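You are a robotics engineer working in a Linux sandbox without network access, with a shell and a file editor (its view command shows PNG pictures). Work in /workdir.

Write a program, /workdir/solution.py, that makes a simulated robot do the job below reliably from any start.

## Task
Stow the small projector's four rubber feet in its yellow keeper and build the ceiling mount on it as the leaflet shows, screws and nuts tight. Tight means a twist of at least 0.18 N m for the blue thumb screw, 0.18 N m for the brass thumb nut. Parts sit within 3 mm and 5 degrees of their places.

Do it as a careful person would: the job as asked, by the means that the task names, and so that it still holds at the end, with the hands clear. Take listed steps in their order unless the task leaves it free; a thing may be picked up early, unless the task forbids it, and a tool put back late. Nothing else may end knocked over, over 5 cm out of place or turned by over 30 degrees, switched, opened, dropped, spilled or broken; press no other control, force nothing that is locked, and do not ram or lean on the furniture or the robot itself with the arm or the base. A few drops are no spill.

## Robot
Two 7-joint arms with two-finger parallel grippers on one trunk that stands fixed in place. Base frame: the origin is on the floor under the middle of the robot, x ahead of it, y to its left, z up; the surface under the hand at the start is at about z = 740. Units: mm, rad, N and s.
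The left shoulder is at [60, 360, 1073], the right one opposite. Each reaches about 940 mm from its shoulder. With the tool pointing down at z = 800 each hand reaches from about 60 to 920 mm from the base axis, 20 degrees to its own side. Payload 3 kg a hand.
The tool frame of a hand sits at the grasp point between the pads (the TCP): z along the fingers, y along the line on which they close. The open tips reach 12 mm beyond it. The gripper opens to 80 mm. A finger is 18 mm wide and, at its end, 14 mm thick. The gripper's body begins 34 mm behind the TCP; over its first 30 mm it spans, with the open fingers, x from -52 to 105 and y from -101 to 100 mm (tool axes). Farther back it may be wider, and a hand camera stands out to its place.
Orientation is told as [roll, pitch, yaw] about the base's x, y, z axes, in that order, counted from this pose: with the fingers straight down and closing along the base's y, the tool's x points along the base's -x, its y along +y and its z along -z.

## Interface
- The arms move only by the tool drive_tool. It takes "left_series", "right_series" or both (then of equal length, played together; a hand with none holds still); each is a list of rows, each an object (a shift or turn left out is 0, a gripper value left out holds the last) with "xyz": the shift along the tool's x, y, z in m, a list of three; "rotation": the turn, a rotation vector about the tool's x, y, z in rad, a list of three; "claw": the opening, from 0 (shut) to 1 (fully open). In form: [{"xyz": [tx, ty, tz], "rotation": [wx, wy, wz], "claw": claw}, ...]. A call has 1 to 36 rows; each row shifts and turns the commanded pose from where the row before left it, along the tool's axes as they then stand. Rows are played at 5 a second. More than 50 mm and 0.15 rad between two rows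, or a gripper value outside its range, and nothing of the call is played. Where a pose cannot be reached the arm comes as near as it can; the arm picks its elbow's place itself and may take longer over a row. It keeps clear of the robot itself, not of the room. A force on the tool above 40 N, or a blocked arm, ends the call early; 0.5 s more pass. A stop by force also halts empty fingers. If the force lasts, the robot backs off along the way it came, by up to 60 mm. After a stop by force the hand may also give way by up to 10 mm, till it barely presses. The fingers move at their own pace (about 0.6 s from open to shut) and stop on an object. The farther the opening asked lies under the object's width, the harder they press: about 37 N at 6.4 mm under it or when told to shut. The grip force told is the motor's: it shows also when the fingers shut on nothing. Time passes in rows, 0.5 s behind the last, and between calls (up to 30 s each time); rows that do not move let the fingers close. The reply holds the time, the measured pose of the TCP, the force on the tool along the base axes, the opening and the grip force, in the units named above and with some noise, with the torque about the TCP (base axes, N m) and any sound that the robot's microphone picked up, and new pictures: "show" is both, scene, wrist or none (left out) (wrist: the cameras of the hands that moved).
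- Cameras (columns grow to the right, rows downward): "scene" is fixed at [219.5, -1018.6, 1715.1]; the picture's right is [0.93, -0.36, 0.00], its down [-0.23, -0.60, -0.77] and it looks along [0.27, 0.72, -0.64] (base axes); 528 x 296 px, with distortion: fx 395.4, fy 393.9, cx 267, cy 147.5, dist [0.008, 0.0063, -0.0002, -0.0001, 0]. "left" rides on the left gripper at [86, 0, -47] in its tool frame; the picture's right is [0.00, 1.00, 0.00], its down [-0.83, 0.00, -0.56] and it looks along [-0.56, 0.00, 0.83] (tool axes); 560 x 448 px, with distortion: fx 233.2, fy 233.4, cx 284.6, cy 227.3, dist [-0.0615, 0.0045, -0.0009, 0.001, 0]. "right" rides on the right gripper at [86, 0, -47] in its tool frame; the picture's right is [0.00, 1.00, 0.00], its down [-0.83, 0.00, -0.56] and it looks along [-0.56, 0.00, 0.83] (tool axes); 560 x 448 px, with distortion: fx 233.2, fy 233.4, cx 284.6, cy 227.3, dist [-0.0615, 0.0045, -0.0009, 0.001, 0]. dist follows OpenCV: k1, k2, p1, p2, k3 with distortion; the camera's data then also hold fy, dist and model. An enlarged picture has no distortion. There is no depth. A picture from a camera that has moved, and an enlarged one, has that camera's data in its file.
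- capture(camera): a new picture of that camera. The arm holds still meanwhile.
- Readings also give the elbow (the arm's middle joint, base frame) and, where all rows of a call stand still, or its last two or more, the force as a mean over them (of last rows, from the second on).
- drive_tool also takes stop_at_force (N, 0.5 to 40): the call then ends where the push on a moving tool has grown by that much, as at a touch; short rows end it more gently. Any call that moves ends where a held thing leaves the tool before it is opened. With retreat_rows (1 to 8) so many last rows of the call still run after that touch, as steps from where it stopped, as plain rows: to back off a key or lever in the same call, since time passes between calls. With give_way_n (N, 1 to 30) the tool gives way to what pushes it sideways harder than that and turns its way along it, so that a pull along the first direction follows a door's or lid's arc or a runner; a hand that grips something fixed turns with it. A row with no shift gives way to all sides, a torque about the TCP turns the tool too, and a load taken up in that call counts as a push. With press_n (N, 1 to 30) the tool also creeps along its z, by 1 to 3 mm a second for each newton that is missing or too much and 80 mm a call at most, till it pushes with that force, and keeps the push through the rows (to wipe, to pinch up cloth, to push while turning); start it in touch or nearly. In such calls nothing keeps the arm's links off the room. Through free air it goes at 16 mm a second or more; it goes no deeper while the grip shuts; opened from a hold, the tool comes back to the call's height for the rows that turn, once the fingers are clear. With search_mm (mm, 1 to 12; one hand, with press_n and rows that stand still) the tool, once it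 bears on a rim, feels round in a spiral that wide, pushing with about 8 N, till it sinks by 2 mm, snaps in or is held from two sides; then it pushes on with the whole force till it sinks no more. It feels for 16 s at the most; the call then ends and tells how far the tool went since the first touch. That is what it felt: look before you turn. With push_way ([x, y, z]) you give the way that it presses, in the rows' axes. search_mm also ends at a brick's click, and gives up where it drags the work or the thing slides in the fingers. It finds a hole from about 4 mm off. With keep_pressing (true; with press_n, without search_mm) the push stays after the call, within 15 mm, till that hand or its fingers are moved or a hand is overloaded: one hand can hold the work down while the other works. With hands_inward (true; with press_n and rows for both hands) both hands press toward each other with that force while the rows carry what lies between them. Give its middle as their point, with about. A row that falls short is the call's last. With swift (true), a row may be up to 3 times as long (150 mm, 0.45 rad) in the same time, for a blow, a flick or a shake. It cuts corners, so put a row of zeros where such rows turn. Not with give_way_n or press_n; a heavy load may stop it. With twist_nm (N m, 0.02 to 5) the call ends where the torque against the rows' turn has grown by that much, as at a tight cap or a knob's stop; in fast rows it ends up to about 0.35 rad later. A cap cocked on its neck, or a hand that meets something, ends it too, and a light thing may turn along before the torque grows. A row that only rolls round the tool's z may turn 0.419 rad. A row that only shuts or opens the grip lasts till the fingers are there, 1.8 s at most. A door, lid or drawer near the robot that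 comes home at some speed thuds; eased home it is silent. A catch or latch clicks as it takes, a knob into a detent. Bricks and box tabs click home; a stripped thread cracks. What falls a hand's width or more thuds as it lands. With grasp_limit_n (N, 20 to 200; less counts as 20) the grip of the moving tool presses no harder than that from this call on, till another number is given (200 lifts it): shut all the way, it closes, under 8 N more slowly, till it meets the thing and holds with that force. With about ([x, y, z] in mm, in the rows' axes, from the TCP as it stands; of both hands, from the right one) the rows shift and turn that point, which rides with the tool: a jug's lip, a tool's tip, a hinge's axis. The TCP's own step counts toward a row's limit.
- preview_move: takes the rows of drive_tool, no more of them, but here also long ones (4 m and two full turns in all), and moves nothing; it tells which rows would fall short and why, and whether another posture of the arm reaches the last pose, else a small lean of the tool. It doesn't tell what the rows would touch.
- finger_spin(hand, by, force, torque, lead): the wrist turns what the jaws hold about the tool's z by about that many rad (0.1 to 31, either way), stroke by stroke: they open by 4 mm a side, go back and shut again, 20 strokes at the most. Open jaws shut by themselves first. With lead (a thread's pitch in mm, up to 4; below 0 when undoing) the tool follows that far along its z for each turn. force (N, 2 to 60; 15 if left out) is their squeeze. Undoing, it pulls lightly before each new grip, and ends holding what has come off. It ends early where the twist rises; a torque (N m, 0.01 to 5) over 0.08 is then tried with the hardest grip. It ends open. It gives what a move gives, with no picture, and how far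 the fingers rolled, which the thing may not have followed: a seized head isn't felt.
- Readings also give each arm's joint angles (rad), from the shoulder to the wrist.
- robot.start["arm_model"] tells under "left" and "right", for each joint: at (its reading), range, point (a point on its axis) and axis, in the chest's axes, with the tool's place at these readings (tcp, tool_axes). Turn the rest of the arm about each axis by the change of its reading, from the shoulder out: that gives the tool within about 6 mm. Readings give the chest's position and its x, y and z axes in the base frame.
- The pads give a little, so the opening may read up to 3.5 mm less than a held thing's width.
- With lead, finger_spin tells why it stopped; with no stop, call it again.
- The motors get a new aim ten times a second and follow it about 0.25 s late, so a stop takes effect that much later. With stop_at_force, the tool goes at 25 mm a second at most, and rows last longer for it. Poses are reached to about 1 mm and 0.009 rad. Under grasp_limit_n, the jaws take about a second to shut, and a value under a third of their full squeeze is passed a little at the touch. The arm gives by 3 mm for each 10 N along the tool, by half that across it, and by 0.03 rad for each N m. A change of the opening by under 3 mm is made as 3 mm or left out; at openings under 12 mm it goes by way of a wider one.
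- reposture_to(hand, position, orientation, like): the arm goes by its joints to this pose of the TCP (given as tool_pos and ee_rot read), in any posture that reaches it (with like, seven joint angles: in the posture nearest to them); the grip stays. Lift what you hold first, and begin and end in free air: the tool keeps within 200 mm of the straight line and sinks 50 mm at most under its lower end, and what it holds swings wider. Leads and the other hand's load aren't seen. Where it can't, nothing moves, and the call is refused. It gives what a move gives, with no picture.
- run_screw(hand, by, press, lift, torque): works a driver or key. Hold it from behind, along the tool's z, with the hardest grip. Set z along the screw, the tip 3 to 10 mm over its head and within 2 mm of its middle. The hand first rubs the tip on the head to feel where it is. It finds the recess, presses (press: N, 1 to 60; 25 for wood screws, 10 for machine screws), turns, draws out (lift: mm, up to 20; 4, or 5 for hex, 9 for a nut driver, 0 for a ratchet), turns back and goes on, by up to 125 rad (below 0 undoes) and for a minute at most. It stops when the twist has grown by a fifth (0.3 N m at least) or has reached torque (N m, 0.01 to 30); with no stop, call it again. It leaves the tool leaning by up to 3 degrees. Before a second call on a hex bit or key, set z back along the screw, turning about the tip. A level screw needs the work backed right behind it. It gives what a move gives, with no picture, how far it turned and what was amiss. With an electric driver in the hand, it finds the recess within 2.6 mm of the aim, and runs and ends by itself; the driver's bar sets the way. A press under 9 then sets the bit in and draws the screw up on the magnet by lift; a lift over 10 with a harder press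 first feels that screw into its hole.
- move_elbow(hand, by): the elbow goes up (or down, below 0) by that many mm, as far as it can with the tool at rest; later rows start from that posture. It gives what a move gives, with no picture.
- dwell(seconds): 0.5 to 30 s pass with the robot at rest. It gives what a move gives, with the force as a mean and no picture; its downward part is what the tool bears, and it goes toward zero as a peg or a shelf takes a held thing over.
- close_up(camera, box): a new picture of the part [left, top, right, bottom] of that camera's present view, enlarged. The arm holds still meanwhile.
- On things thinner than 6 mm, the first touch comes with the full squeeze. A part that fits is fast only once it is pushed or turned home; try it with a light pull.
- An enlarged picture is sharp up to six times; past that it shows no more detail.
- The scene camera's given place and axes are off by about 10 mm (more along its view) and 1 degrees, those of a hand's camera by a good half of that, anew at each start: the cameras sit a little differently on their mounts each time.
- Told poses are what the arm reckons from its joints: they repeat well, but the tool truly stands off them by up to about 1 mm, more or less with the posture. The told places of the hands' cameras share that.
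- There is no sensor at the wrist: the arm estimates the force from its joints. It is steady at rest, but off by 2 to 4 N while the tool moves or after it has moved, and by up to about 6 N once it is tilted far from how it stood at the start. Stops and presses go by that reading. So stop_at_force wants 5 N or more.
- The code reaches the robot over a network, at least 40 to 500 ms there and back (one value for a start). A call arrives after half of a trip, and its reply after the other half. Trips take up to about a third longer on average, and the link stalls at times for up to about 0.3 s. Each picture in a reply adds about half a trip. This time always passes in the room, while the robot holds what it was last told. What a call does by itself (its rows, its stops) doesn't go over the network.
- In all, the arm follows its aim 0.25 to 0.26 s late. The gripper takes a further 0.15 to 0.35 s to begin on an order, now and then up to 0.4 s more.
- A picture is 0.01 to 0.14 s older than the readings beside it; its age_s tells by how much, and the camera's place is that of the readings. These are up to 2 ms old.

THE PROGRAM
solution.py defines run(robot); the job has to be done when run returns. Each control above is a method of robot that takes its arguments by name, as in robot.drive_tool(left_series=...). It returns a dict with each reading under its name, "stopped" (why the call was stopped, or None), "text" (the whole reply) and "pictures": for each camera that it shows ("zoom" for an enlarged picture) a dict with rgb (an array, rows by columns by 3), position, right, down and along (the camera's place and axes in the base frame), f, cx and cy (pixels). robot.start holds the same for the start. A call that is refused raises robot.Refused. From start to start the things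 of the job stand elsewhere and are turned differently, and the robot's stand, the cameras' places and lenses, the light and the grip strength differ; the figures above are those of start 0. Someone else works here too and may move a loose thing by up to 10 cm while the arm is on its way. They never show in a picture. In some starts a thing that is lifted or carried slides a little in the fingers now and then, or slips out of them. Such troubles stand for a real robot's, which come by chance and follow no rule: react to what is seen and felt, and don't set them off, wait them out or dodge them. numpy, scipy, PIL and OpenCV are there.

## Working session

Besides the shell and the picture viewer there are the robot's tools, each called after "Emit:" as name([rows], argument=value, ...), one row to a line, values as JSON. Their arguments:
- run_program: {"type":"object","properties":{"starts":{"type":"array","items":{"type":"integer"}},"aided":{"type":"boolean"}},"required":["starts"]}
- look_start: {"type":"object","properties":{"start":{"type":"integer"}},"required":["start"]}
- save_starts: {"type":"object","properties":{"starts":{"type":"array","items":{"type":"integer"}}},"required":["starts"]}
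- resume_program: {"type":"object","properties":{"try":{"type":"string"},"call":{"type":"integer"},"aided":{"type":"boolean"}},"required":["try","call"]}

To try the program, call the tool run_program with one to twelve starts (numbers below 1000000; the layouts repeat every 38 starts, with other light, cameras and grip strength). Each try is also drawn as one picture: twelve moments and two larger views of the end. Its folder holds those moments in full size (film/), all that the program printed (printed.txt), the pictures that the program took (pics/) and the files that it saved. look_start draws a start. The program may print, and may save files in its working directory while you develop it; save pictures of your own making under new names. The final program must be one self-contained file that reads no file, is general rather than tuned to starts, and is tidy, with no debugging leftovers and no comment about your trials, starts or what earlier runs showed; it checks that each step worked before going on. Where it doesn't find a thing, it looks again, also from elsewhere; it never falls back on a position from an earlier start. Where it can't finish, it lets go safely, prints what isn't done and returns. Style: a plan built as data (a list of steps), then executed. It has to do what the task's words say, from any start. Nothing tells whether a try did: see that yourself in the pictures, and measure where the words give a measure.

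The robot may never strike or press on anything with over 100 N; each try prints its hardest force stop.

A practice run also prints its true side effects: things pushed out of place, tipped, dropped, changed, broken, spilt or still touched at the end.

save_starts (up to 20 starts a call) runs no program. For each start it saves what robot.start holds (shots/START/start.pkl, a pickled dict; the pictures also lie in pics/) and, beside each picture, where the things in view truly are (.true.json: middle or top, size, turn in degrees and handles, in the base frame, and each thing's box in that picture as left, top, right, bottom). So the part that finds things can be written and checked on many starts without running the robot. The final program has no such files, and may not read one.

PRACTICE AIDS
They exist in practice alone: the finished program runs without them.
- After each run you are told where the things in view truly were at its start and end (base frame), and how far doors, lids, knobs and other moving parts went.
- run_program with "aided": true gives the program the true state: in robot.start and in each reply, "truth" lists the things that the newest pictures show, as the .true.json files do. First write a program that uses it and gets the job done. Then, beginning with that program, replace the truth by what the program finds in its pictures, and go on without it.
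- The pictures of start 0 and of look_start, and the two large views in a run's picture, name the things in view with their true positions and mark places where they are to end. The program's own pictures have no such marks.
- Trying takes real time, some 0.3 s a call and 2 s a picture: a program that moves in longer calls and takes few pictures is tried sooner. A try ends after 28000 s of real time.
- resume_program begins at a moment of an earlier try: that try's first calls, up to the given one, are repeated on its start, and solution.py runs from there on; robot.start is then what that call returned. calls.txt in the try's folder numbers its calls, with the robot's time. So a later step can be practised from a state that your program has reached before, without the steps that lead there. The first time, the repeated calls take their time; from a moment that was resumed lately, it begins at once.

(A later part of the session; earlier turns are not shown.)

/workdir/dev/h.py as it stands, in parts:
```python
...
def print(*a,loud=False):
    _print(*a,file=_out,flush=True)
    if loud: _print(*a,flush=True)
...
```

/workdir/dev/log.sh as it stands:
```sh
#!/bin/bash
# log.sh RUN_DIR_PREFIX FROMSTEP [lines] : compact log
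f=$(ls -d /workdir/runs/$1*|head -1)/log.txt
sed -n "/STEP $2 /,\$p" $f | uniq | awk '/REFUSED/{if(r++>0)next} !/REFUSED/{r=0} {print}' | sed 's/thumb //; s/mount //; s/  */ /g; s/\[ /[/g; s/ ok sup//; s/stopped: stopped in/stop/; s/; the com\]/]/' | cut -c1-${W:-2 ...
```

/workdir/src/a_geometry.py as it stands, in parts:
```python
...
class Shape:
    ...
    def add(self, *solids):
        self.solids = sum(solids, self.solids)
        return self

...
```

```bash
cd /workdir && cat dev/show.py; cat dev/h.py; python dev/show.py 048_start76 96 118 128 131 133 135 c=3 s=.8 o=0
```

```text
# usage: show.py RUN ids... [c=cols s=scale] : overlays (green=new, magenta=old if o=1)
exec(open('/workdir/dev/env.py').read())
KINDS={k.name:k for k in globals().values() if isinstance(k,Kind)}
def fat(d): return View(dict(rgb=cv2.imdecode(d['jpg'],1),f=d['f'],cx=d['cx'],cy=d['cy']),d['pose'],Solids(*d['hand']))
def load(run,i):
    d=pickle.load(open(glob.glob(f'/workdir/runs/{run}*/fits/{i}.pkl')[0],'rb')); d['views']=[fat(v) for v in d['views']]; d['blockers']=Solids(*d['blockers']); d['kind']=KINDS[d['kind']]; d['shape']=Shape().include(d['kind'].shape); [d['shape'].include(KINDS[n].shape,T) for n,T in d.get('parts',[])]; return d
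if __name__=='__main__' and len(sys.argv)>2:
    o=dict(c=4,s=.7,o=0,g=.7,n=1); o.update({a[0]:float(a[2:]) for a in sys.argv[2:] if '=' in a}); I=[];L=[]
    for i in sys.argv[2:]:
        if '=' in i: continue
        d=load(sys.argv[1],i)
        for v in d['views'][:4]: I.append(draw(v,[(d['shape'],d['new'])]*int(o['n'])+[(d['shape'],d['old'])]*int(o['o']),d['blockers'],o['g'])); L.append(i)
    sheet(I,'/workdir/m1.png',int(o['c']),o['s'],labels=L)
SEATS=lambda plan:[s.seat for s in plan if s.action=='place']
import pickle,time,os,glob,traceback,sys
np.set_printoptions(precision=2,suppress=True,linewidth=170)
LOG=dict(n=0,calls=0,f=0,s=0); EVENTS=[]; WK=[]
KINDS={k.name:k for k in list(globals().values()) if isinstance(k,Kind)}
_print=print; _out=open('log.txt','w')
def print(*a,loud=False):
    _print(*a,file=_out,flush=True)
    if loud: _print(*a,flush=True)
def slim(v): return dict(jpg=cv2.imencode('.jpg',v.rgb,[1,95,cv2.IMWRITE_JPEG_SAMPLING_FACTOR,cv2.IMWRITE_JPEG_SAMPLING_FACTOR_444])[1],f=v.focal,cx=v.centre[0],cy=v.centre[1],pose=v.pose,hand=(v.hand.poses,v.hand.sizes),wood=v.wood)
_refit=Scout.refit; _fit=fit; LAST=[]
def fit(*a,**k):
    r=_fit(*a,**k); LAST.append(r); del LAST[:-50]; return r
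def refit(self,thing,views,*a,**k):
    old=thing.pose; del LAST[:]; ok=_refit(self,thing,views,*a,**k); LOG['n']+=1; P=thing.kind is PROJECTOR; b=self.scene.solids(thing,*[t for t in self.scene.things if t.seat and P])
    best=max(LAST,key=evidence) if LAST else Fit(old,0,0,0); d=apply(best.pose,thing.kind.middle)-apply(old,thing.kind.middle); who=sys._getframe(1).f_code.co_name
    print('  fit#%d %s %s %s sup %s n %d d'%(LOG['n'],who,thing.kind.name,{True:'ok',False:'FAIL',None:'UNCLEAR'}[ok],'/'.join(dict.fromkeys('%.2f'%f.support for f in (LAST[0],best))),best.count),d,'rot %.1f'%np.degrees(twist_between(thing.kind,old,best.pose)))
    os.makedirs('fits',exist_ok=True)
    pickle.dump(dict(parts=[(t.kind.name,inverse(thing.pose)@t.pose) for t in self.scene.things if t.seat and P],kind=thing.kind.name,old=old,new=best.pose,views=[slim(v) for v in views if v][:6],blockers=(b.poses,b.sizes),a=a,k=k,who=who,ok=ok),open('fits/%d.pkl'%LOG['n'],'wb'))
    return ok
Scout.refit=refit
def dump(sc): return dict(clutter=(sc.clutter.poses,sc.clutter.sizes),table=sc.table,free=sc.free,outline=sc.outline,things=[(t.kind.name,t.pose,t.seat and t.seat.name,t.fast+2*t.aligned) for t in sc.things])
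_find=find; SEEN={}
def find(kind,count,views,scene,region,random):
    t=time.process_time(); r=_find(kind,count,views,scene,region,random); LOG['f']+=1; os.makedirs('finds',exist_ok=True)
    if SEEN.get('v') is not views[0]: SEEN.update(v=views[0],n=LOG['f']); pickle.dump([slim(v) for v in views],open('finds/v%d.pkl'%LOG['f'],'wb'))
    pickle.dump(dict(kind=kind.name,count=count,views=SEEN['n'],scene=dump(scene),region=region,found=[(m,t.pose) for m,t in r]),open('finds/%d.pkl'%LOG['f'],'wb'))
    print('  find#%d %s x%d %dv %.0fs'%(LOG['f'],kind.name,count,len(views),time.process_time()-t),' '.join('%.2f(%d,%d,%d %d°)'%(m,*t.middle,np.degrees(np.arccos(np.clip(t.pose[2,2],-1,1)))) for m,t in r[:count+1])); return r
_cal=calibrate
def calibrate(*a):
    r=_cal(*a); print('  calibrated',len(a[2]),r[2],to_twist(r[0])*[1,1,1,57,57,57],r[1][:3,3],'%.2f'%np.degrees(heading(r[1]))); return r
_call=Hand.call
def call(self,control,**a):
    try: r=_call(self,control,**a); LOG['calls']+=1
    except Setback as e:
        print('   REFUSED after %d'%LOG['calls'],e,self.side,self.joints,'->',np.array(a.get('like',0))); raise
    if r.get('stopped') and 'as much as was asked' not in r['stopped'] and control!='finger_spin': print('   [%d %s STOP: %s]'%(LOG['calls'],control,r['stopped'][:200]),self.reading('ft_force'))
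    T=[l for l in r['text'].split('\n') if not l.startswith(('left_','right_','chest','t:','stopped','stops so far'))]
    if control=='finger_spin': print('   spin[%d] %.1f rad z %.2f'%(LOG['calls'],r['fingers rolled'],self.pose[2,3]),self.reading('ft_force'),r['stopped'],' | '.join(l for l in T if not l.startswith(('fingers','strokes'))))
    elif 'search_mm' in a or 'ound' in ' '.join(T): print('   TEXT[%d]'%LOG['calls'],' | '.join(T)[:400])
    elif 'press_n' in a: print('   pressed z %.2f'%self.pose[2,3],self.reading('ft_force'))
    return r
Hand.call=call
def snapshot(w): return dict(readings={k:v for k,v in w.hands[0].readings.items() if k!='pictures'},mounts=[x.mount for x in w.hands],**dump(w.scene),shunned=list(w.planner.shunned),
    loads=[h.load and h.load in w.scene.things and (w.scene.things.index(h.load),tuple(h.grip),h.hold) for h in w.hands])
_dropped=Worker.dropped
def dropped(self):
    e=sys.exc_info()[1]
    if e:
        LOG['s']+=1; pickle.dump(snapshot(self),open('sb%d.pkl'%LOG['s'],'wb')); where=[f.name for f in traceback.extract_tb(e.__traceback__) if f.name not in('execute','perform','wrapped','trying','work_on')]
        print(' SETBACK sb%d call %d: %s'%(LOG['s'],LOG['calls'],e),'@','>'.join(where)); EVENTS.append('%d:%s'%(LOG.get('k',0),str(e).replace('the ','')[:60]))
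    return _dropped(self)
Worker.dropped=dropped
def wrap_method(cls,name,before=None,after=None):
    f=getattr(cls,name)
    def wrapped(self,*a,**k):
        if before: before(self,*a,**k)
        r=f(self,*a,**k)
        if after: after(self,r,*a,**k)
        return r
    setattr(cls,name,wrapped)
lean=lambda p:int(np.degrees(np.arccos(np.clip(-p[2,2],-1,1))))
def b_perform(w,m,seat=None):
    if isinstance(m,Pull): print(' PULL',m.hand.side,m.poses[0][:3,3],'->',m.poses[-1][:3,3],'%.0f deg'%np.degrees(apart(m.poses[0],m.poses[-1])[1]),'cpu %.0f'%time.process_time()); EVENTS.append('pull')
    else: print(' transfer',m.thing.kind.name,m.hand.side,m.thing.middle.round(),'->',m.site.pose[:3,3].round(),'final' if m.final else 'STOP','lean',[lean(p@m.grip.tool) for p in (m.source,m.site.pose)],'w',m.grip.width,'SPARE'*m.grip.spare,'cpu %.0f'%time.process_time())
wrap_method(Worker,'perform',b_perform)
wrap_method(Worker,'grasp',None,lambda w,r,h,g,t:print('   gap',h.gap,'grip',h.reading('grip_force')))
wrap_method(Worker,'lower',None,lambda w,r,h,s:print('   lowered','touch' if r else 'NO TOUCH',(h.load.pose[:3,3]-s.pose[:3,3]),h.reading('ft_force')))
wrap_method(Scout,'locate_projector',None,lambda w,r:print('   projector moved by %.1f'%r))
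def a_steer(h,r,poses,step=40,rest=0,**k):
    if step==1.5: print('   pushed',h.side,'dz %.2f'%((h.pose-poses[0])[2,3]-PUSH-1.5*min(len(WK[0].planner.shunned),3)),'xy',(h.pose-poses[0])[:2,3],'z %.1f'%h.pose[2,3],h.reading('ft_force'),h.joints)
wrap_method(Hand,'steer',None,a_steer)
TW=[]
SUB=[]
def a_stroke(h,r,thing,angle,shut,feed=0):
    if shut: SUB.append(r)
    elif SUB: TW.append('%s%d/%d'%('*'*(len(SUB)>1),100*np.mean(SUB),100*r)); del SUB[:]
wrap_method(Hand,'roll',None,a_stroke)
wrap_method(Scout,'offset_under',None,lambda w,r,*a:print('   arm offset %.2f'%r))
def a_back(w,h):
    if TW: print('   strokes',len(TW),*TW,h.reading('ft_force')); del TW[:]
wrap_method(Worker,'back_off',a_back)
_sits=Scene.sits
def sits(sc,t,seat):
    r=_sits(sc,t,seat); s=sc.site(seat); off=t.middle-apply(s.pose,t.kind.middle); m='   sits %s out %.2f aside %.2f angle %.1f'%(bool(r),-off@s.way,np.linalg.norm(np.cross(off,s.way)),np.degrees(twist_between(t.kind,t.pose,s.pose)))
    if m!=LOG.get('m'): print(m)
    LOG['m']=m; return r
Scene.sits=sits
def save(w,k):
    h=w.hands[0]; h.call('dwell',seconds=0.5);
    st=dict(k=k,log=dict(LOG),model=h.readings['arm_model'],**snapshot(w)); st['log']['pics']={s:p for s,p in LOG['pics'].items() if s!='scene'}
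    pickle.dump(st,open('ck%d.pkl'%k,'wb'))
    print('== checkpoint step',k,'call',LOG['calls'],'t',h.readings['t'],'cpu %.0f'%time.process_time())
def rebuild(w,st,plan):
    sc=w.scene; sc.table,sc.free,sc.outline=st['table'],st['free'],st['outline']; sc.things=[]; sc.clutter=Solids(*st.get("clutter",()))
    for n,p,s,f in st['things']:
        t=Thing(KINDS[n],p); t.seat=next((x.seat for x in plan if x.seat and x.seat.name==s),None); t.fast=bool(f&1); t.aligned=f>1; sc.things.append(t)
    for x,m in zip(w.hands,st['mounts']): x.mount=m
def restore(robot,plan):
    if robot.start['t']<1: LOG['pics']=robot.start['pictures']; return Worker(robot,SEATS(plan))
    st=pickle.load(open(open('/workdir/dev/from.txt').read().strip(),'rb')); LOG.update(st['log']); robot.start['arm_model']=st['model']; robot.start['pictures']=LOG['pics']; w=Worker(robot,SEATS(plan))
    rebuild(w,st,plan); w.finished={s for s in plan[:st['k']] if not s.seat}; w.sunk.update({x.seat:x.seat.tight for x in w.scene.things if x.fast}); return w
LASTSTEP=99; HOOK=None; MAXTRIES=12; MAXEVENTS=16
class Enough(Exception): pass
def run(robot):
    plan=build_plan(); w=restore(robot,plan); WK.append(w)
    def b_step(w,step):
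        k=plan.index(step)
        if k!=LOG.get('k'):
            LOG['k']=k
            if k and not w.held and not os.path.exists('ck%d.pkl'%k): save(w,k)
            if k>=LASTSTEP: raise Enough()
            print('STEP',k,step.action,step.seat.name if step.seat else '')
        if HOOK: HOOK(w,k,plan)
        if w.tries[step]>MAXTRIES or len(EVENTS)>MAXEVENTS: raise Enough()
    LOG.pop('k',None)
    for a in {s.action for s in plan}: wrap_method(Worker,a,b_step)
    try:
        try: w.execute(plan); end='DONE'
        except Setback as e: end='GAVE UP at %d: %s'%(LOG['k'],e)
        except Enough: end='ENOUGH at %s'%LOG['k']
        w.withdraw()
    except Exception as e: end='CRASH at %s %r'%(LOG.get('k'),e); print(traceback.format_exc())
    print(end,'t %.0f cpu %.0f'%(w.hands[0].readings['t'],time.process_time()),'|',' | '.join(EVENTS[:8]),'(%d events)'%len(EVENTS),loud=True)
```

```bash
cd /workdir && cat src/b_models.py
```

```text
# ------------------------------------------------------------------------------------------------ models

SOCKETS = [(100, 72), (100, -72), (-100, -72), (-100, 72)]
RINGS = [(x, -82.4) for x in (-54, -18, 18, 54)]
DECK, PLATEAU, RING_FLOOR, SOCKET_FLOOR = 80.0, 88.0, 82.0, 89.0
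ARM_TOP, DISC_TOP, STUD_X = 108.0, 111.0, 56.0
CHEEK, PIN_HEIGHT = 18.6, 27.0
SPINS = turn(Z, np.arange(24) * np.pi / 12)
HALVES, FIXED = SPINS[::12], SPINS[:1]


def keeper_shape():
    shape = Shape(1.5).box((-69, -95.4, RING_FLOOR - 0.5), (69, -69.4, RING_FLOOR), foot=False)
    for x, y in RINGS:
        shape.lathe([(11.77, 0), (11.77, 5.8), (9.68, 5.8), (9.68, 5)], shift(x, y, RING_FLOOR), solid=False)
        shape.add(cylinder(11.77, 0, 5.8, shift(x, y, RING_FLOOR)))
    return shape


def projector_shape():
    shape = keeper_shape().add(block((-130, -105, 0), (130, 105, DECK - 3), 14),
                               block((-126, -101, DECK - 3), (126, 101, DECK), 14),
                               block((-77.5, -56, DECK), (77.5, 56, PLATEAU), 10),
                               cylinder(35, 105, 127, shift(72, 0, 42) @ turn(X, np.pi / 2)))
    for x, y in SOCKETS:
        shape.lathe([(13.4, DECK), (12.75, 93.8, 0.6), (9.8, 93.8), (9.8, 93)], shift(x, y), solid=False)
        shape.add(cylinder(12.75, DECK, SOCKET_FLOOR, shift(x, y)))
        for k in range(8):
            shape.add(block((9.3, -4.5, SOCKET_FLOOR), (12.3, 4.5, 94), 0, shift(x, y) @ turn(Z, k * np.pi / 4)))
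        for radius in (4.8, 2.65):
            shape.wall(circle(x, y, radius), SOCKET_FLOOR, 89.3, hole=True, foot=False)
    return shape


def foot_shape():
    return Shape(1.0).lathe([(0, 0), (8.2, 0, 1.5), (8.2, 16.8, 2.0), (0, 16.8)])


def spacer_shape():
    return Shape(1.0).lathe([(2.75, 1), (2.75, 0), (8.28, 0, 1.2), (8.28, 16.1), (5.4, 16.1), (4.65, 18.6),
                             (2.75, 18.6), (2.75, 17.6)])


def screw_shape():
    return Shape(1.0).lathe([(0, -22.3), (1.7, -22.3), (2.25, -21.4), (2.25, 0), (8.4, 0), (8.4, 2.1), (4.9, 2.1), (4.9, 7),
                             (12.7, 7, 0.9), (12.7, 19, 0.9), (0, 19)])


def nut_shape():
    return Shape(1.0).lathe([(3, 1), (3, 0), (7.2, 0), (7.2, 5.4), (13.05, 5.4), (12.55, 15.9), (3, 15.9), (3, 15)])


def pin_shape():
    return Shape(1.0).lathe([(0, -46), (1.7, -46), (3.55, -42), (3.55, 0), (9, 0), (9, 3), (7.45, 7), (7.45, 22),
                             (9, 26), (9, 29), (8, 30), (0, 30)])


def arm_shape():
    hole, width = np.array([44.0, 72.0]), 11.5
    a, quarter = np.arctan2(hole[1], hole[0]), np.pi / 2
    shape = Shape(1.5).wall(np.vstack([arc(hole[0], -hole[1], width, -a - quarter, quarter - a), [[width / np.sin(a), 0]],
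                                       arc(*hole, width, a - quarter, a + quarter),
                                       arc(0, 0, width, a + quarter, 3 * quarter - a)]), -3, 0)
    for side in (-1, 1):
        end = hole * [1, side]
        shape.wall(circle(*end, 6), -3, 0, hole=True).wall(slot([0.24 * end, 0.75 * end], 2.6), -3, 0, hole=True)
        shape.add(block((-width, -width, -3), (np.hypot(*hole) + width, width, 0), width, turn(Z, side * a)))
    return shape.lathe([(2.95, 0), (2.95, 14.7), (2.35, 15.5), (0, 15.5)]).add(block((-5, -7, -20), (5, 7, -3)))


def disc_shape():
    shape = Shape(2.0).lathe([(0, -3), (75, -3), (75, 0), (0, 0)])
    for half in (np.eye(4), turn(Z, np.pi)):
        cheek = half @ turn(X, np.pi / 2)
        shape.wall(circle(STUD_X, 0, 4.3), -3, 0, half, hole=True)
        shape.wall(np.vstack([[[-18.5, 0], [18.5, 0]], arc(0, 27, 18.5, 0, np.pi)]), 15.7, CHEEK, cheek)
        shape.wall(circle(0, PIN_HEIGHT, 4.5), 15.7, CHEEK, cheek, hole=True)
        shape.add(block((-18.5, 0, 15.7), (18.5, 27, CHEEK), 0, cheek), cylinder(18.5, 15.7, CHEEK, cheek @ shift(y=27)))
        shape.box((15.7, -15.7, 0), (18.5, 15.7, 12), at=half)
        radii = np.linspace(36.3, 63, 9)
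        for middle in (52, 78, 104, 130):
            a = rad(middle - 0.72 * (radii - 49.5))
            shape.wall(slot(np.c_[radii * np.cos(a), radii * np.sin(a)], 2.95), -3, 0, half, hole=True)
    return shape


def post_shape():
    shape = Shape(2.0).box((-45, -25, 77), (45, 25, 88), 7).box((-14.8, -14.8, 0), (14.8, 14.8, 77))
    for x in (-32, 32):
        shape.wall(slot([(x, -9), (x, 9)], 3.5), 77, 88, hole=True)
    return shape.wall(circle(0, 0, 4.6), -14.8, 14.8, shift(z=PIN_HEIGHT) @ turn(X, np.pi / 2), hole=True)


def screw_tray_shape():
    shape = Shape(3.0).box((-76.2, -95.1, 0), (76.2, 95.1, 7))
    for y in (-69, -23, 23, 69):
        shape.lathe([(7.3, 7), (7.3, 32.2), (3.4, 32.2), (3.4, 31)], shift(48.4, y)).add(cylinder(2.5, 7, 12, shift(1, y)))
    return shape.add(cylinder(2.5, 7, 12, shift(-49, 23)), cylinder(2.5, 7, 12, shift(-49, 69)),
                     block((-34, -63, 7), (-11, -42, 26)))


def arm_tray_shape():
    shape = Shape(3.0).box((-94.8, -71.8, 0), (94.8, 71.8, 6.2))
    for x, y in rectangle(72, 57.7):
        shape.lathe([(8.8, 6.2), (8.8, 24), (5.2, 24), (5.2, 26.6), (0, 26.6)], shift(x, y))
    return shape


def stand_shape():
    shape = Shape(2.0).box((-35, -35, 0), (35, 35, 6.3)).wall(rectangle(18.4, 18.4), 6.3, 17.4, foot=False)
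    return shape.wall(rectangle(16, 16), 6.3, 17.4, hole=True, foot=False).add(
        *(block((16, -18.4, 6.3), (18.4, 18.4, 17.4), 0, side) for side in SPINS[::6]))


def leaflet_shape():
    board = turn(Y, rad(27))
    return Shape(6.0).wall(rectangle(150, 212) + [150, 0], -1, 0, board @ turn(Y, -np.pi / 2), foot=False).add(
        block((0, -212, 0), (6, 212, 300), 0, board))


def balls(low, high, radius):
    """Spheres (x, y, z, radius) that line a box from inside."""
    steps = [np.linspace(a + radius, b - radius, int(np.ceil((b - a - 2 * radius) / (1.5 * radius))) + 1)
             for a, b in zip(low, high)]
    index = np.indices([len(s) for s in steps]).reshape(3, -1).T
    index = index[((index == 0) | (index == index.max(0))).any(1)]
    return np.c_[np.array([s[k] for s, k in zip(steps, index.T)]).T, np.full(len(index), radius)]


FINGER_BOXES = [((-8.8, 0, -6), (8.8, 14, 12.2), 3.5), ((-10, 3, -22), (10, 21, -6), 6), ((-11, 5, -36), (11, 27, -20), 7)]
FINGER = np.vstack([balls(*box) for box in FINGER_BOXES])
PALM = np.vstack([balls((-26, -102, -58), (26, 102, -34), 12), balls((-32, -102, -102), (32, 102, -50), 22),
                  balls((-54, -18, -82), (-26, 18, -44), 12), balls((68, -24, -70), (107, 24, -29), 12),
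                  [[38, 0, -76, 18], [58, 0, -66, 18], [0, 0, -120, 48], [0, 0, -160, 50], [0, 0, -215, 55]]])


def finger_balls(gap):
    return np.vstack([(FINGER + [0, gap / 2, 0, 0]) * [1, side, 1, 1] for side in (1, -1)])


def hand_solids(gap):
    """What hides the view of the hand's own camera."""
    return sum((block(low, high, 0, turn(Z, half) @ shift(y=gap / 2)) for low, high, _ in FINGER_BOXES
                for half in (0, np.pi)), block((-26, -102, -100), (26, 102, -34)))


PAD_MIDDLE, TIP = 3.4, 12.2  # along the tool's z
TO_LENS = unit([86, 0, -50])  # from the pads, in the tool's axes
Grip = namedtuple('Grip', 'tool width opening cost square spare', defaults=[False, False])


def grips(centre, width, angles, backs=(0,), cost=0.0, about=FIXED, square=True):
    """Grips that close along y on a centre: they lean about y by the angles and may be drawn back a little."""
    return [Grip(frame(centre) @ spun @ turn(Y, rad(angle)) @ frame(axes=DOWN) @ shift(z=-PAD_MIDDLE - back), width, width + 9,
                 cost + (back / 8) ** 2, square and angle == 0) for spun in about for angle in angles for back in backs]


def head_on(tool):
    """Whether the camera looks along a turned part that the tool holds, so that its tilt doesn't show."""
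    return tool[2, :3] @ TO_LENS > 0.92


class Kind:
    """What all things of one sort share: shape, colour, symmetries, grips and the ways to lie.

    leans: how it rests on a level surface; tilts: how else it may be found; painted: the heights between which it
    has its colour; holds: the grips to try (a kind without any stands level on the table); spares: more grips, only
    to get it out of an awkward place.
    """

    def __init__(self, name, shape, colour, turns=FIXED, holds=(), leans=((Y, 0),), tilts=(), painted=(-99, 130), spares=()):
        self.name, self.shape, self.colour, self.turns = name, shape, colour, turns
        self.round = len(turns) > 2
        self.grips = [grip._replace(cost=grip.cost + 3 * (self.round and head_on(grip.tool))) for grip in self.fitting(holds)]
        self.spares = self.fitting(self.varied([*holds, *spares], 1500)) if holds else []
        self.proof = 0.62 if holds else 0.5  # the merit from which a find counts
        corners = shape.solids.hulls().reshape(-1, 3)
        self.middle = (corners.min(0) + corners.max(0)) / 2
        self.radius = np.linalg.norm(corners - self.middle, axis=1).max()
        self.rests = [self.resting(turn(axis, rad(angle))) for axis, angle in leans]
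        leans = np.array([turn(axis, rad(angle)) for axis, angle in [*leans, *tilts]])
        self.attitudes = (SPINS[:, None] @ leans).reshape(-1, 4, 4)
        low, high = corners.min(0), corners.max(0)
        margin, count = 6 + self.radius / 20, int(np.clip(2 * self.radius, 60, 240))
        points = np.random.default_rng(0).uniform(low - margin, high + margin, (30000, 3))
        distance = shape.solids.distance(points)
        skin = np.vstack([shape.edges[::1 + len(shape.edges) // 80, :3], points[np.abs(distance + 0.3) < 0.3][:30]])
        self.balls = np.c_[skin, np.zeros(len(skin))]
        distance = np.maximum(distance, np.maximum(painted[0] - points[:, 2], points[:, 2] - painted[1]))
        self.inner = points[distance < -0.4][:count]  # points that have its colour, and points around it that don't
        if high[2] - low[2] < 50 and not self.round:
            points[:, 2] = np.median(self.inner[:, 2])
            distance = shape.solids.distance(points)
        self.outer = points[(distance > 3) & (distance < margin)][:count]

    def fitting(self, holds):
        """The grips in which the open hand is clear of the thing itself."""
        spheres = [carried(grip.tool[None], np.vstack([PALM, finger_balls(grip.opening)])) for grip in holds]
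        return list(compress(holds, self.shape.solids.room(np.vstack(spheres), 2) > 1)) if holds else []

    def varied(self, holds, count):
        """Grips near the given ones: off the pads' middle, leaning a little otherwise, and with the jaws less open."""
        random, pad = np.random.default_rng(0), shift(z=PAD_MIDDLE)
        jogs = random.uniform(-1, 1, (count, 7)) * [5.5, 0, 1, 0, 0.15, 0, 0.13 * self.round]
        return [Grip(turn(Z, jog[6]) @ grip.tool @ pad @ from_twist(jog[:6]) @ inverse(pad), grip.width, grip.width + 5,
                     grip.cost + 1 + (jog[0] / 6) ** 2, spare=True) for grip, jog in zip(cycle(holds), jogs)]

    def resting(self, lean):
        """The leaning pose that has the middle over the origin and the lowest point at height zero."""
        x, y, _ = apply(lean, self.middle)
        return shift(-x, -y, -self.shape.solids.moved(lean).bounds()[0][:, 2].min()) @ lean


AROUND, BACKWARDS = range(-135, 136, 15), range(150, 211, 15)
ANY_SIDE = ((Y, 0), (Y, 90), (Y, 180))
PROPPED = ((Y, 45), (Y, 135))
QUARTER = turn(Z, [np.pi / 2])


def end_grips(low, high, backs):
    """Grips on the two ends of a turned part, to get it out of a narrow place."""
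    return grips((0, 0, (low + high) / 2), high - low, [0], backs, 0.5, turn(X, [np.pi / 2, -np.pi / 2]), square=False)


FOOT = Kind('rubber foot', foot_shape(), 'dark', SPINS,
            grips((0, 0, 11.5), 16.4, AROUND, (2, 4.5, 7.5)) + end_grips(0, 16.8, (2.5, 6)), ANY_SIDE[:2])
SPACER = Kind('spacer', spacer_shape(), 'white', SPINS,
              grips((0, 0, 11), 16.7, AROUND, (2, 4.5, 7.5)) + end_grips(0, 18.6, (2.5, 6)), ANY_SIDE, PROPPED,
              spares=grips((0, 0, 6), 16.7, [*AROUND, *BACKWARDS], (2, 7.5)))
SCREW = Kind('thumb screw', screw_shape(), 'blue', SPINS,
             grips((0, 0, 13), 25.8, AROUND, (0, 3, 6)) + end_grips(-22.3, 19, (0, 3.5)),
             ANY_SIDE[1:], ((Y, 0), (Y, 70), (Y, 110)), (7, 19),
             grips((0, 0, 13), 25.8, BACKWARDS, (3, 6)) + grips((0, 0, -15), 4.5, [*AROUND, *BACKWARDS], (2, 5, 7), 0.5))
NUT = Kind('thumb nut', nut_shape(), 'yellow', SPINS,
           grips((0, 0, 10.5), 26.4, AROUND, (1, 3.5, 6)) + end_grips(0, 15.9, (1, 5, 9)), ANY_SIDE, PROPPED,
           spares=grips((0, 0, 10.5), 26.4, BACKWARDS, (3.5, 6)))
PIN = Kind('locking pin', pin_shape(), 'red', SPINS, grips((0, 0, 15), 16.0, AROUND, (0, 3, 6)),
           ((Y, 82.6),), ((Y, 90),), (0, 30), grips((0, 0, -15), 7.1, AROUND, (4, 7), 0.5))
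ARM = Kind('mount arm', arm_shape(), 'white', FIXED,
           grips((0, 0, 9), 5.9, [0], [1.5], about=SPINS) + grips((0, 0, 12.5), 5.9, [-20, 20], cost=0.3, about=SPINS[::2])
           + grips((0, 0, 13.8), 5.9, [-40, 40], cost=0.8, about=SPINS[::2]),
           ((Y, 18.6),), ((Y, 0), (X, 10), (X, -10)), (-3, 0))
DISC = Kind('mount disc', disc_shape(), 'white', HALVES,
            grips((0, 0, 38), 37.2, range(-60, 61, 10))  # above the pin's holes, in which a pad could catch
            + grips((0, 17.1, 24), 37.0, range(-60, 61, 15), cost=1.5, about=QUARTER)
            + grips((0, -17.1, 24), 37.0, range(-60, 61, 15), cost=1.5, about=QUARTER))
POST = Kind('drop post', post_shape(), 'white', HALVES,
            grips((0, 0, 81), 50.0, range(-30, 31, 10)) + grips((24, 0, 82.5), 50.0, range(30, 136, 15), cost=0.3)
            + grips((-24, 0, 82.5), 50.0, range(-135, -29, 15), cost=0.3)
            + grips((0, 0, 60), 29.6, [-120, -105, -90, -75, -60, 60, 75, 90, 105, 120], [6], 0.2, QUARTER),
            ((Y, 0), (X, 82.4), (Y, 68.6)), [(X, 36), (Y, 36), (Y, 180)] + [(spun[:3, 0], 72) for spun in SPINS[[2, 4, 8, 10]]],
            spares=[grip for z in (12, 35, 55) for width, about in ((29.6, SPINS[0:7:6]), (41.5, SPINS[3:10:6]))
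                    for grip in grips((0, 0, z), width, [*AROUND, *BACKWARDS], (0, 6), 0.5, about)]
            + grips((0, 0, 82.5), 51.0, range(-24, 25, 8), about=turn(X, rad([-35, -29, -22, -14, 14, 22, 29, 35]))))
PROJECTOR = Kind('projector', projector_shape(), 'dark', painted=(70, 80))
KEEPER = Kind('keeper', keeper_shape(), 'yellow')
SCREW_TRAY = Kind('screw tray', screw_tray_shape(), 'grey')
ARM_TRAY = Kind('arm tray', arm_tray_shape(), 'grey', HALVES)
STAND = Kind('post stand', stand_shape(), 'grey', HALVES)
LEAFLET = Kind('leaflet', leaflet_shape(), 'white')
STOCK = {LEAFLET: 1, DISC: 1, ARM: 2, POST: 1, SCREW_TRAY: 1, ARM_TRAY: 1, STAND: 1, PIN: 1, SCREW: 4, NUT: 2, SPACER: 4,
         FOOT: 4}


# For dragging the projector: grips on each of its sockets, and points all round its sides.
SOCKET_GRIPS = [grips((x, y, 91), 28.5, [0], about=SPINS[::2]) + grips((x, y, 94), 28.5, [-40, -20, 20, 40], about=SPINS[::2])
                for x, y in SOCKETS]
# For centring an arm's end round its spacer: grips across each of its legs.
LEG_GRIPS = {side: grips((27.3, 44.7 * side, -1.5), 23.0, [-20, 0, 20], [4.5], about=turn(Z, side * np.arctan2(72, 44)) @ HALVES)
             for side in (-1, 1)}
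LABEL = block((-42, -18, PLATEAU), (42, 18, PLATEAU + 10))
FLANKS = Shape(10.0).box((-130, -105, 4), (130, 105, 76), 14).box((37, -127, 4), (107, -105, 40)).edges[:, :4] * [1, 1, 1, 0]
```

View /workdir/m1.png

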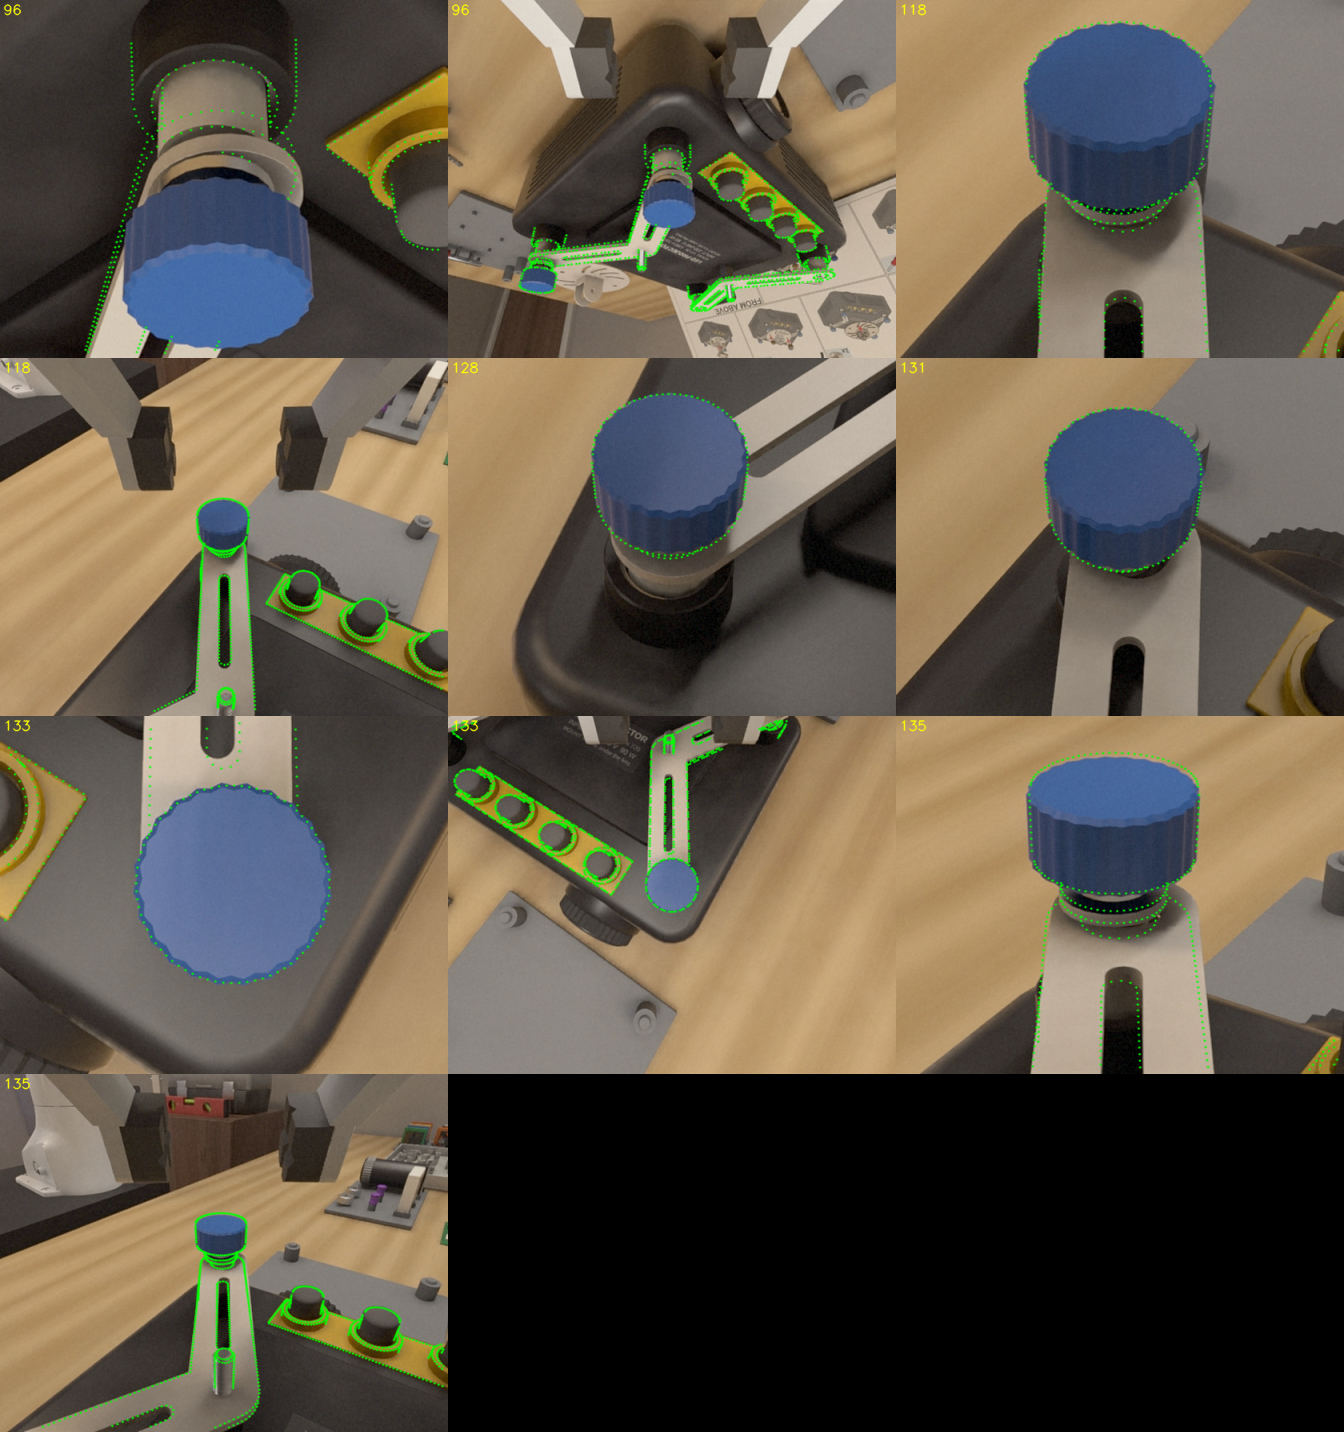

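```bash
cd /workdir && grep -c "jammed" runs/0{35,38,39,40,41,42,43,44,45,48}_*/log.txt | grep -v ":0"; echo; grep -c "not lie flat" runs/0{35,38,39,40,41,42,43,44,45,48}_*/log.txt | grep -v ":0"; echo; python - <<'E'
import glob,re,collections
cnt=[];off=[]
for f in sorted(glob.glob('/workdir/runs/04[3-8]_*/log.txt')):
    L=open(f).read().split('\n'); step=None; first=set()
    for l in L:
        if l.startswith('STEP'): step=l
        if 'arm offset' in l: off.append(float(l.split()[-1]))
        if l.strip().startswith('strokes') and step and 'screw' in step and step not in first:
            first.add(step); toks=l.split('[')[0].split()[2:]
            cnt.append(len(toks))
print(sorted(collections.Counter(cnt).items()))
import numpy as np
print(np.histogram(off,np.arange(0,3,.2)))
E
grep -h "SETBACK" runs/04[3-8]_*/log.txt | sed 's/.*call [0-9]*: //' | cut -c1-90 | sort | uniq -c | sort -rn | head -40
```

```text
runs/048_start76/log.txt:12

runs/041_start23/log.txt:2
runs/045_start59/log.txt:2
runs/048_start76/log.txt:2

[(13, 1), (19, 1), (21, 2), (22, 9), (23, 92), (24, 10), (25, 2), (26, 2), (27, 2), (36, 1)]
(array([26, 40, 26, 17, 13,  3,  1,  5,  2,  0,  2,  1,  0,  0]), array([0. , 0.2, 0.4, 0.6, 0.8, 1. , 1.2, 1.4, 1.6, 1.8, 2. , 2.2, 2.4,
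       2.6, 2.8]))
     18 the left arm finds no clear path @ place>travel>follow_path
     16 the rubber foot does not go home @ press>press_home
     11 the thumb screw jammed @ tighten>screw_down
     11 no way is found to make room @ press>way_out>make_room>drag
      8 the left arm finds no clear path @ gather>pick>hover_over>travel>follow_path
      7 the thumb screw is not seen where it should be @ place>pick>sight
      6 the thumb nut does not get tight @ tighten>screw_down
      5 the thumb screw or something else was in the way of the fingers @ place>pick>grasp>close_i
      5 the thumb screw could not be turned @ tighten>screw_down>roll
      5 the drop post cannot be got at @ place>way_out
      4 the right arm was stopped: stopped (right hand): the held thing left the tool; the command
      3 the thumb screw could not be lifted @ place>pick
      3 the right arm finds no clear path @ place>travel>follow_path>follow_path>follow_path>follo
      3 the left arm was stopped: stopped (left hand): the held thing left the tool; the commanded
      2 the thumb nut could not be turned @ tighten>screw_down>roll
      2 the spacer was not between the jaws as planned @ place>pick>grasp
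      2 the rubber foot has left its place @ inspect
      2 the mount arm does not lie flat on its spacer @ align>centre_arm
      2 the left arm was stopped: it fell short @ place>travel>follow_path>reposture
      2 the drop post was not between the jaws as planned @ place>pick>grasp
      2 no drop post is to be found @ place
      1 there is no room for the hand at the thumb screw @ gather>pick>grasp>close_in>require_room
      1 the thumb screw was not between the jaws as planned @ place>pick>grasp
      1 the thumb screw is not seen where it should be @ place>put_down>sight
      1 the thumb screw is not seen where it should be @ gather>pick>sight
      1 the thumb screw does not get tight @ tighten>screw_down
      1 the thumb nut or something else was in the way of the fingers @ place>pick>grasp>close_in
      1 the thumb nut is not seen where it should be @ draw_near>pick>sight
      1 the spacer is not seen where it should be @ place>pick>sight
      1 the spacer is not seen where it should be @ gather>pick>sight
      1 the rubber foot does not sit in its place @ press>press_home>measure_seated
      1 the projector is not seen where it should be @ tighten>screw_down>measure_seated>measure_s
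      1 the mount disc did not go in @ place>install
      1 the mount disc could not be lifted @ place>pick
      1 the mount arm does not sit in its place @ place>install>measure_seated
      1 the drop post is not seen where it should be @ place>put_down>sight
      1 the drop post is not seen where it should be @ place>pick>sight
      1 no clear way in @ place>outlook
```

```bash
cd /workdir && W=220 bash dev/log.sh 048_start86 34 50; python dev/show.py 048_start86 $(grep -A4 "STEP 34" runs/048_start86/log.txt | grep -o "fit#[0-9]*" | head -1 | cut -c5-) c=2 s=1 o=1; ls runs/048_start86/pics | wc -l; grep -n "" runs/048_start86/calls.txt | sed -n 1,3p | cut -c1-200
```

```text
STEP 34 place the drop post in the clevis
 sits False out -111.85 aside 419.28 angle 21.1
 transfer drop post left [825. 351. 783.] -> [545. 39. 851.] final lean [0, 0] w 50.0 cpu 84
 fit#205 sight drop post 0.92 n 214 d [0.34 -0.69 0.47] rot 0.1
 SETBACK sb5 call 1273: the drop post was not between the jaws as planned @ place>pick>grasp
 fit#206 look_about arm tray 0.69/0.73 n 727 d [0.14 0.08 0.18] rot 0.0
 fit#207 look_about post stand 0.75 n 1484 d [-0.16 -0.35 -0.19] rot 0.1
 find#14 drop post x1 4v 3s 0.80(921,304,759 82°)
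 sits False out -135.46 aside 460.75 angle 87.1
 SETBACK sb6 call 1286: the drop post cannot be got at @ place>way_out
 fit#208 look_about post stand 0.75 n 1237 d [-0.32 -0.07 0.37] rot 0.0
 find#15 drop post x1 4v 3s 0.78(921,304,759 82°)
 sits False out -135.39 aside 460.63 angle 86.9
 SETBACK sb7 call 1299: the drop post cannot be got at @ place>way_out
 fit#209 look_about post stand 0.77 n 1238 d [-0.03 -0.3 0.02] rot 0.1
 find#16 drop post x1 4v 3s 0.78(921,304,759 82°)
 sits False out -135.53 aside 460.48 angle 86.9
 SETBACK sb8 call 1312: the drop post cannot be got at @ place>way_out
 fit#210 look_about post stand 0.75 n 1235 d [-0.04 0.09 0.18] rot 0.1
 find#17 drop post x1 4v 3s 0.78(921,304,759 82°)
 sits False out -135.43 aside 460.38 angle 86.9
 SETBACK sb9 call 1325: the drop post cannot be got at @ place>way_out
 fit#211 look_about post stand 0.76 n 1235 d [-0.02 0.17 0.09] rot 0.0
 find#18 drop post x1 4v 3s 0.77(920,304,759 82°)
 sits False out -135.24 aside 460.35 angle 86.9
 SETBACK sb10 call 1338: the drop post cannot be got at @ place>way_out
 fit#212 look_about post stand 0.75 n 1235 d [0.08 -0.23 -0.05] rot 0.1
 find#19 drop post x1 4v 3s 0.78(921,304,759 82°)
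ENOUGH at 34 t 2108 cpu 260 | 3:rubber foot does not go home | 5:rubber foot does not go home | 18:screw or something else was in way of fingers | 19:thumb screw or something else was in way of fingers | 34:drop post was
668
1:1 1.1 s reposture_to
2:2 4.4 s reposture_to
3:3 7.3 s reposture_to
```

```bash
cd /workdir && sed -n 1258,1280p runs/048_start86/calls.txt | cut -c1-260; grep -l "post was not between" runs/0*/log.txt; python dev/show.py 048_start86 205 207 c=3 s=.8
```

```text
1258 1793.6 s drive_tool
1259 1795.3 s drive_tool
1260 1796.2 s drive_tool
1261 1797.9 s drive_tool
1262 1798.0 s close_up
1263 1798.3 s close_up
1264 1798.9 s close_up
1265 1800.2 s dwell
1266 1804.1 s reposture_to
1267 1805.2 s drive_tool
1268 1805.4 s close_up
1269 1807.9 s drive_tool
1270 1809.8 s drive_tool
1271 1811.3 s drive_tool
1272 1812.8 s drive_tool
1273 1814.5 s drive_tool
1274 1817.6 s reposture_to
1275 1820.9 s reposture_to
1276 1822.1 s dwell
1277 1822.3 s close_up
1278 1825.4 s reposture_to
1279 1826.5 s dwell
1280 1826.7 s close_up
runs/040_start32/log.txt
runs/043_start25/log.txt
runs/048_start86/log.txt
```

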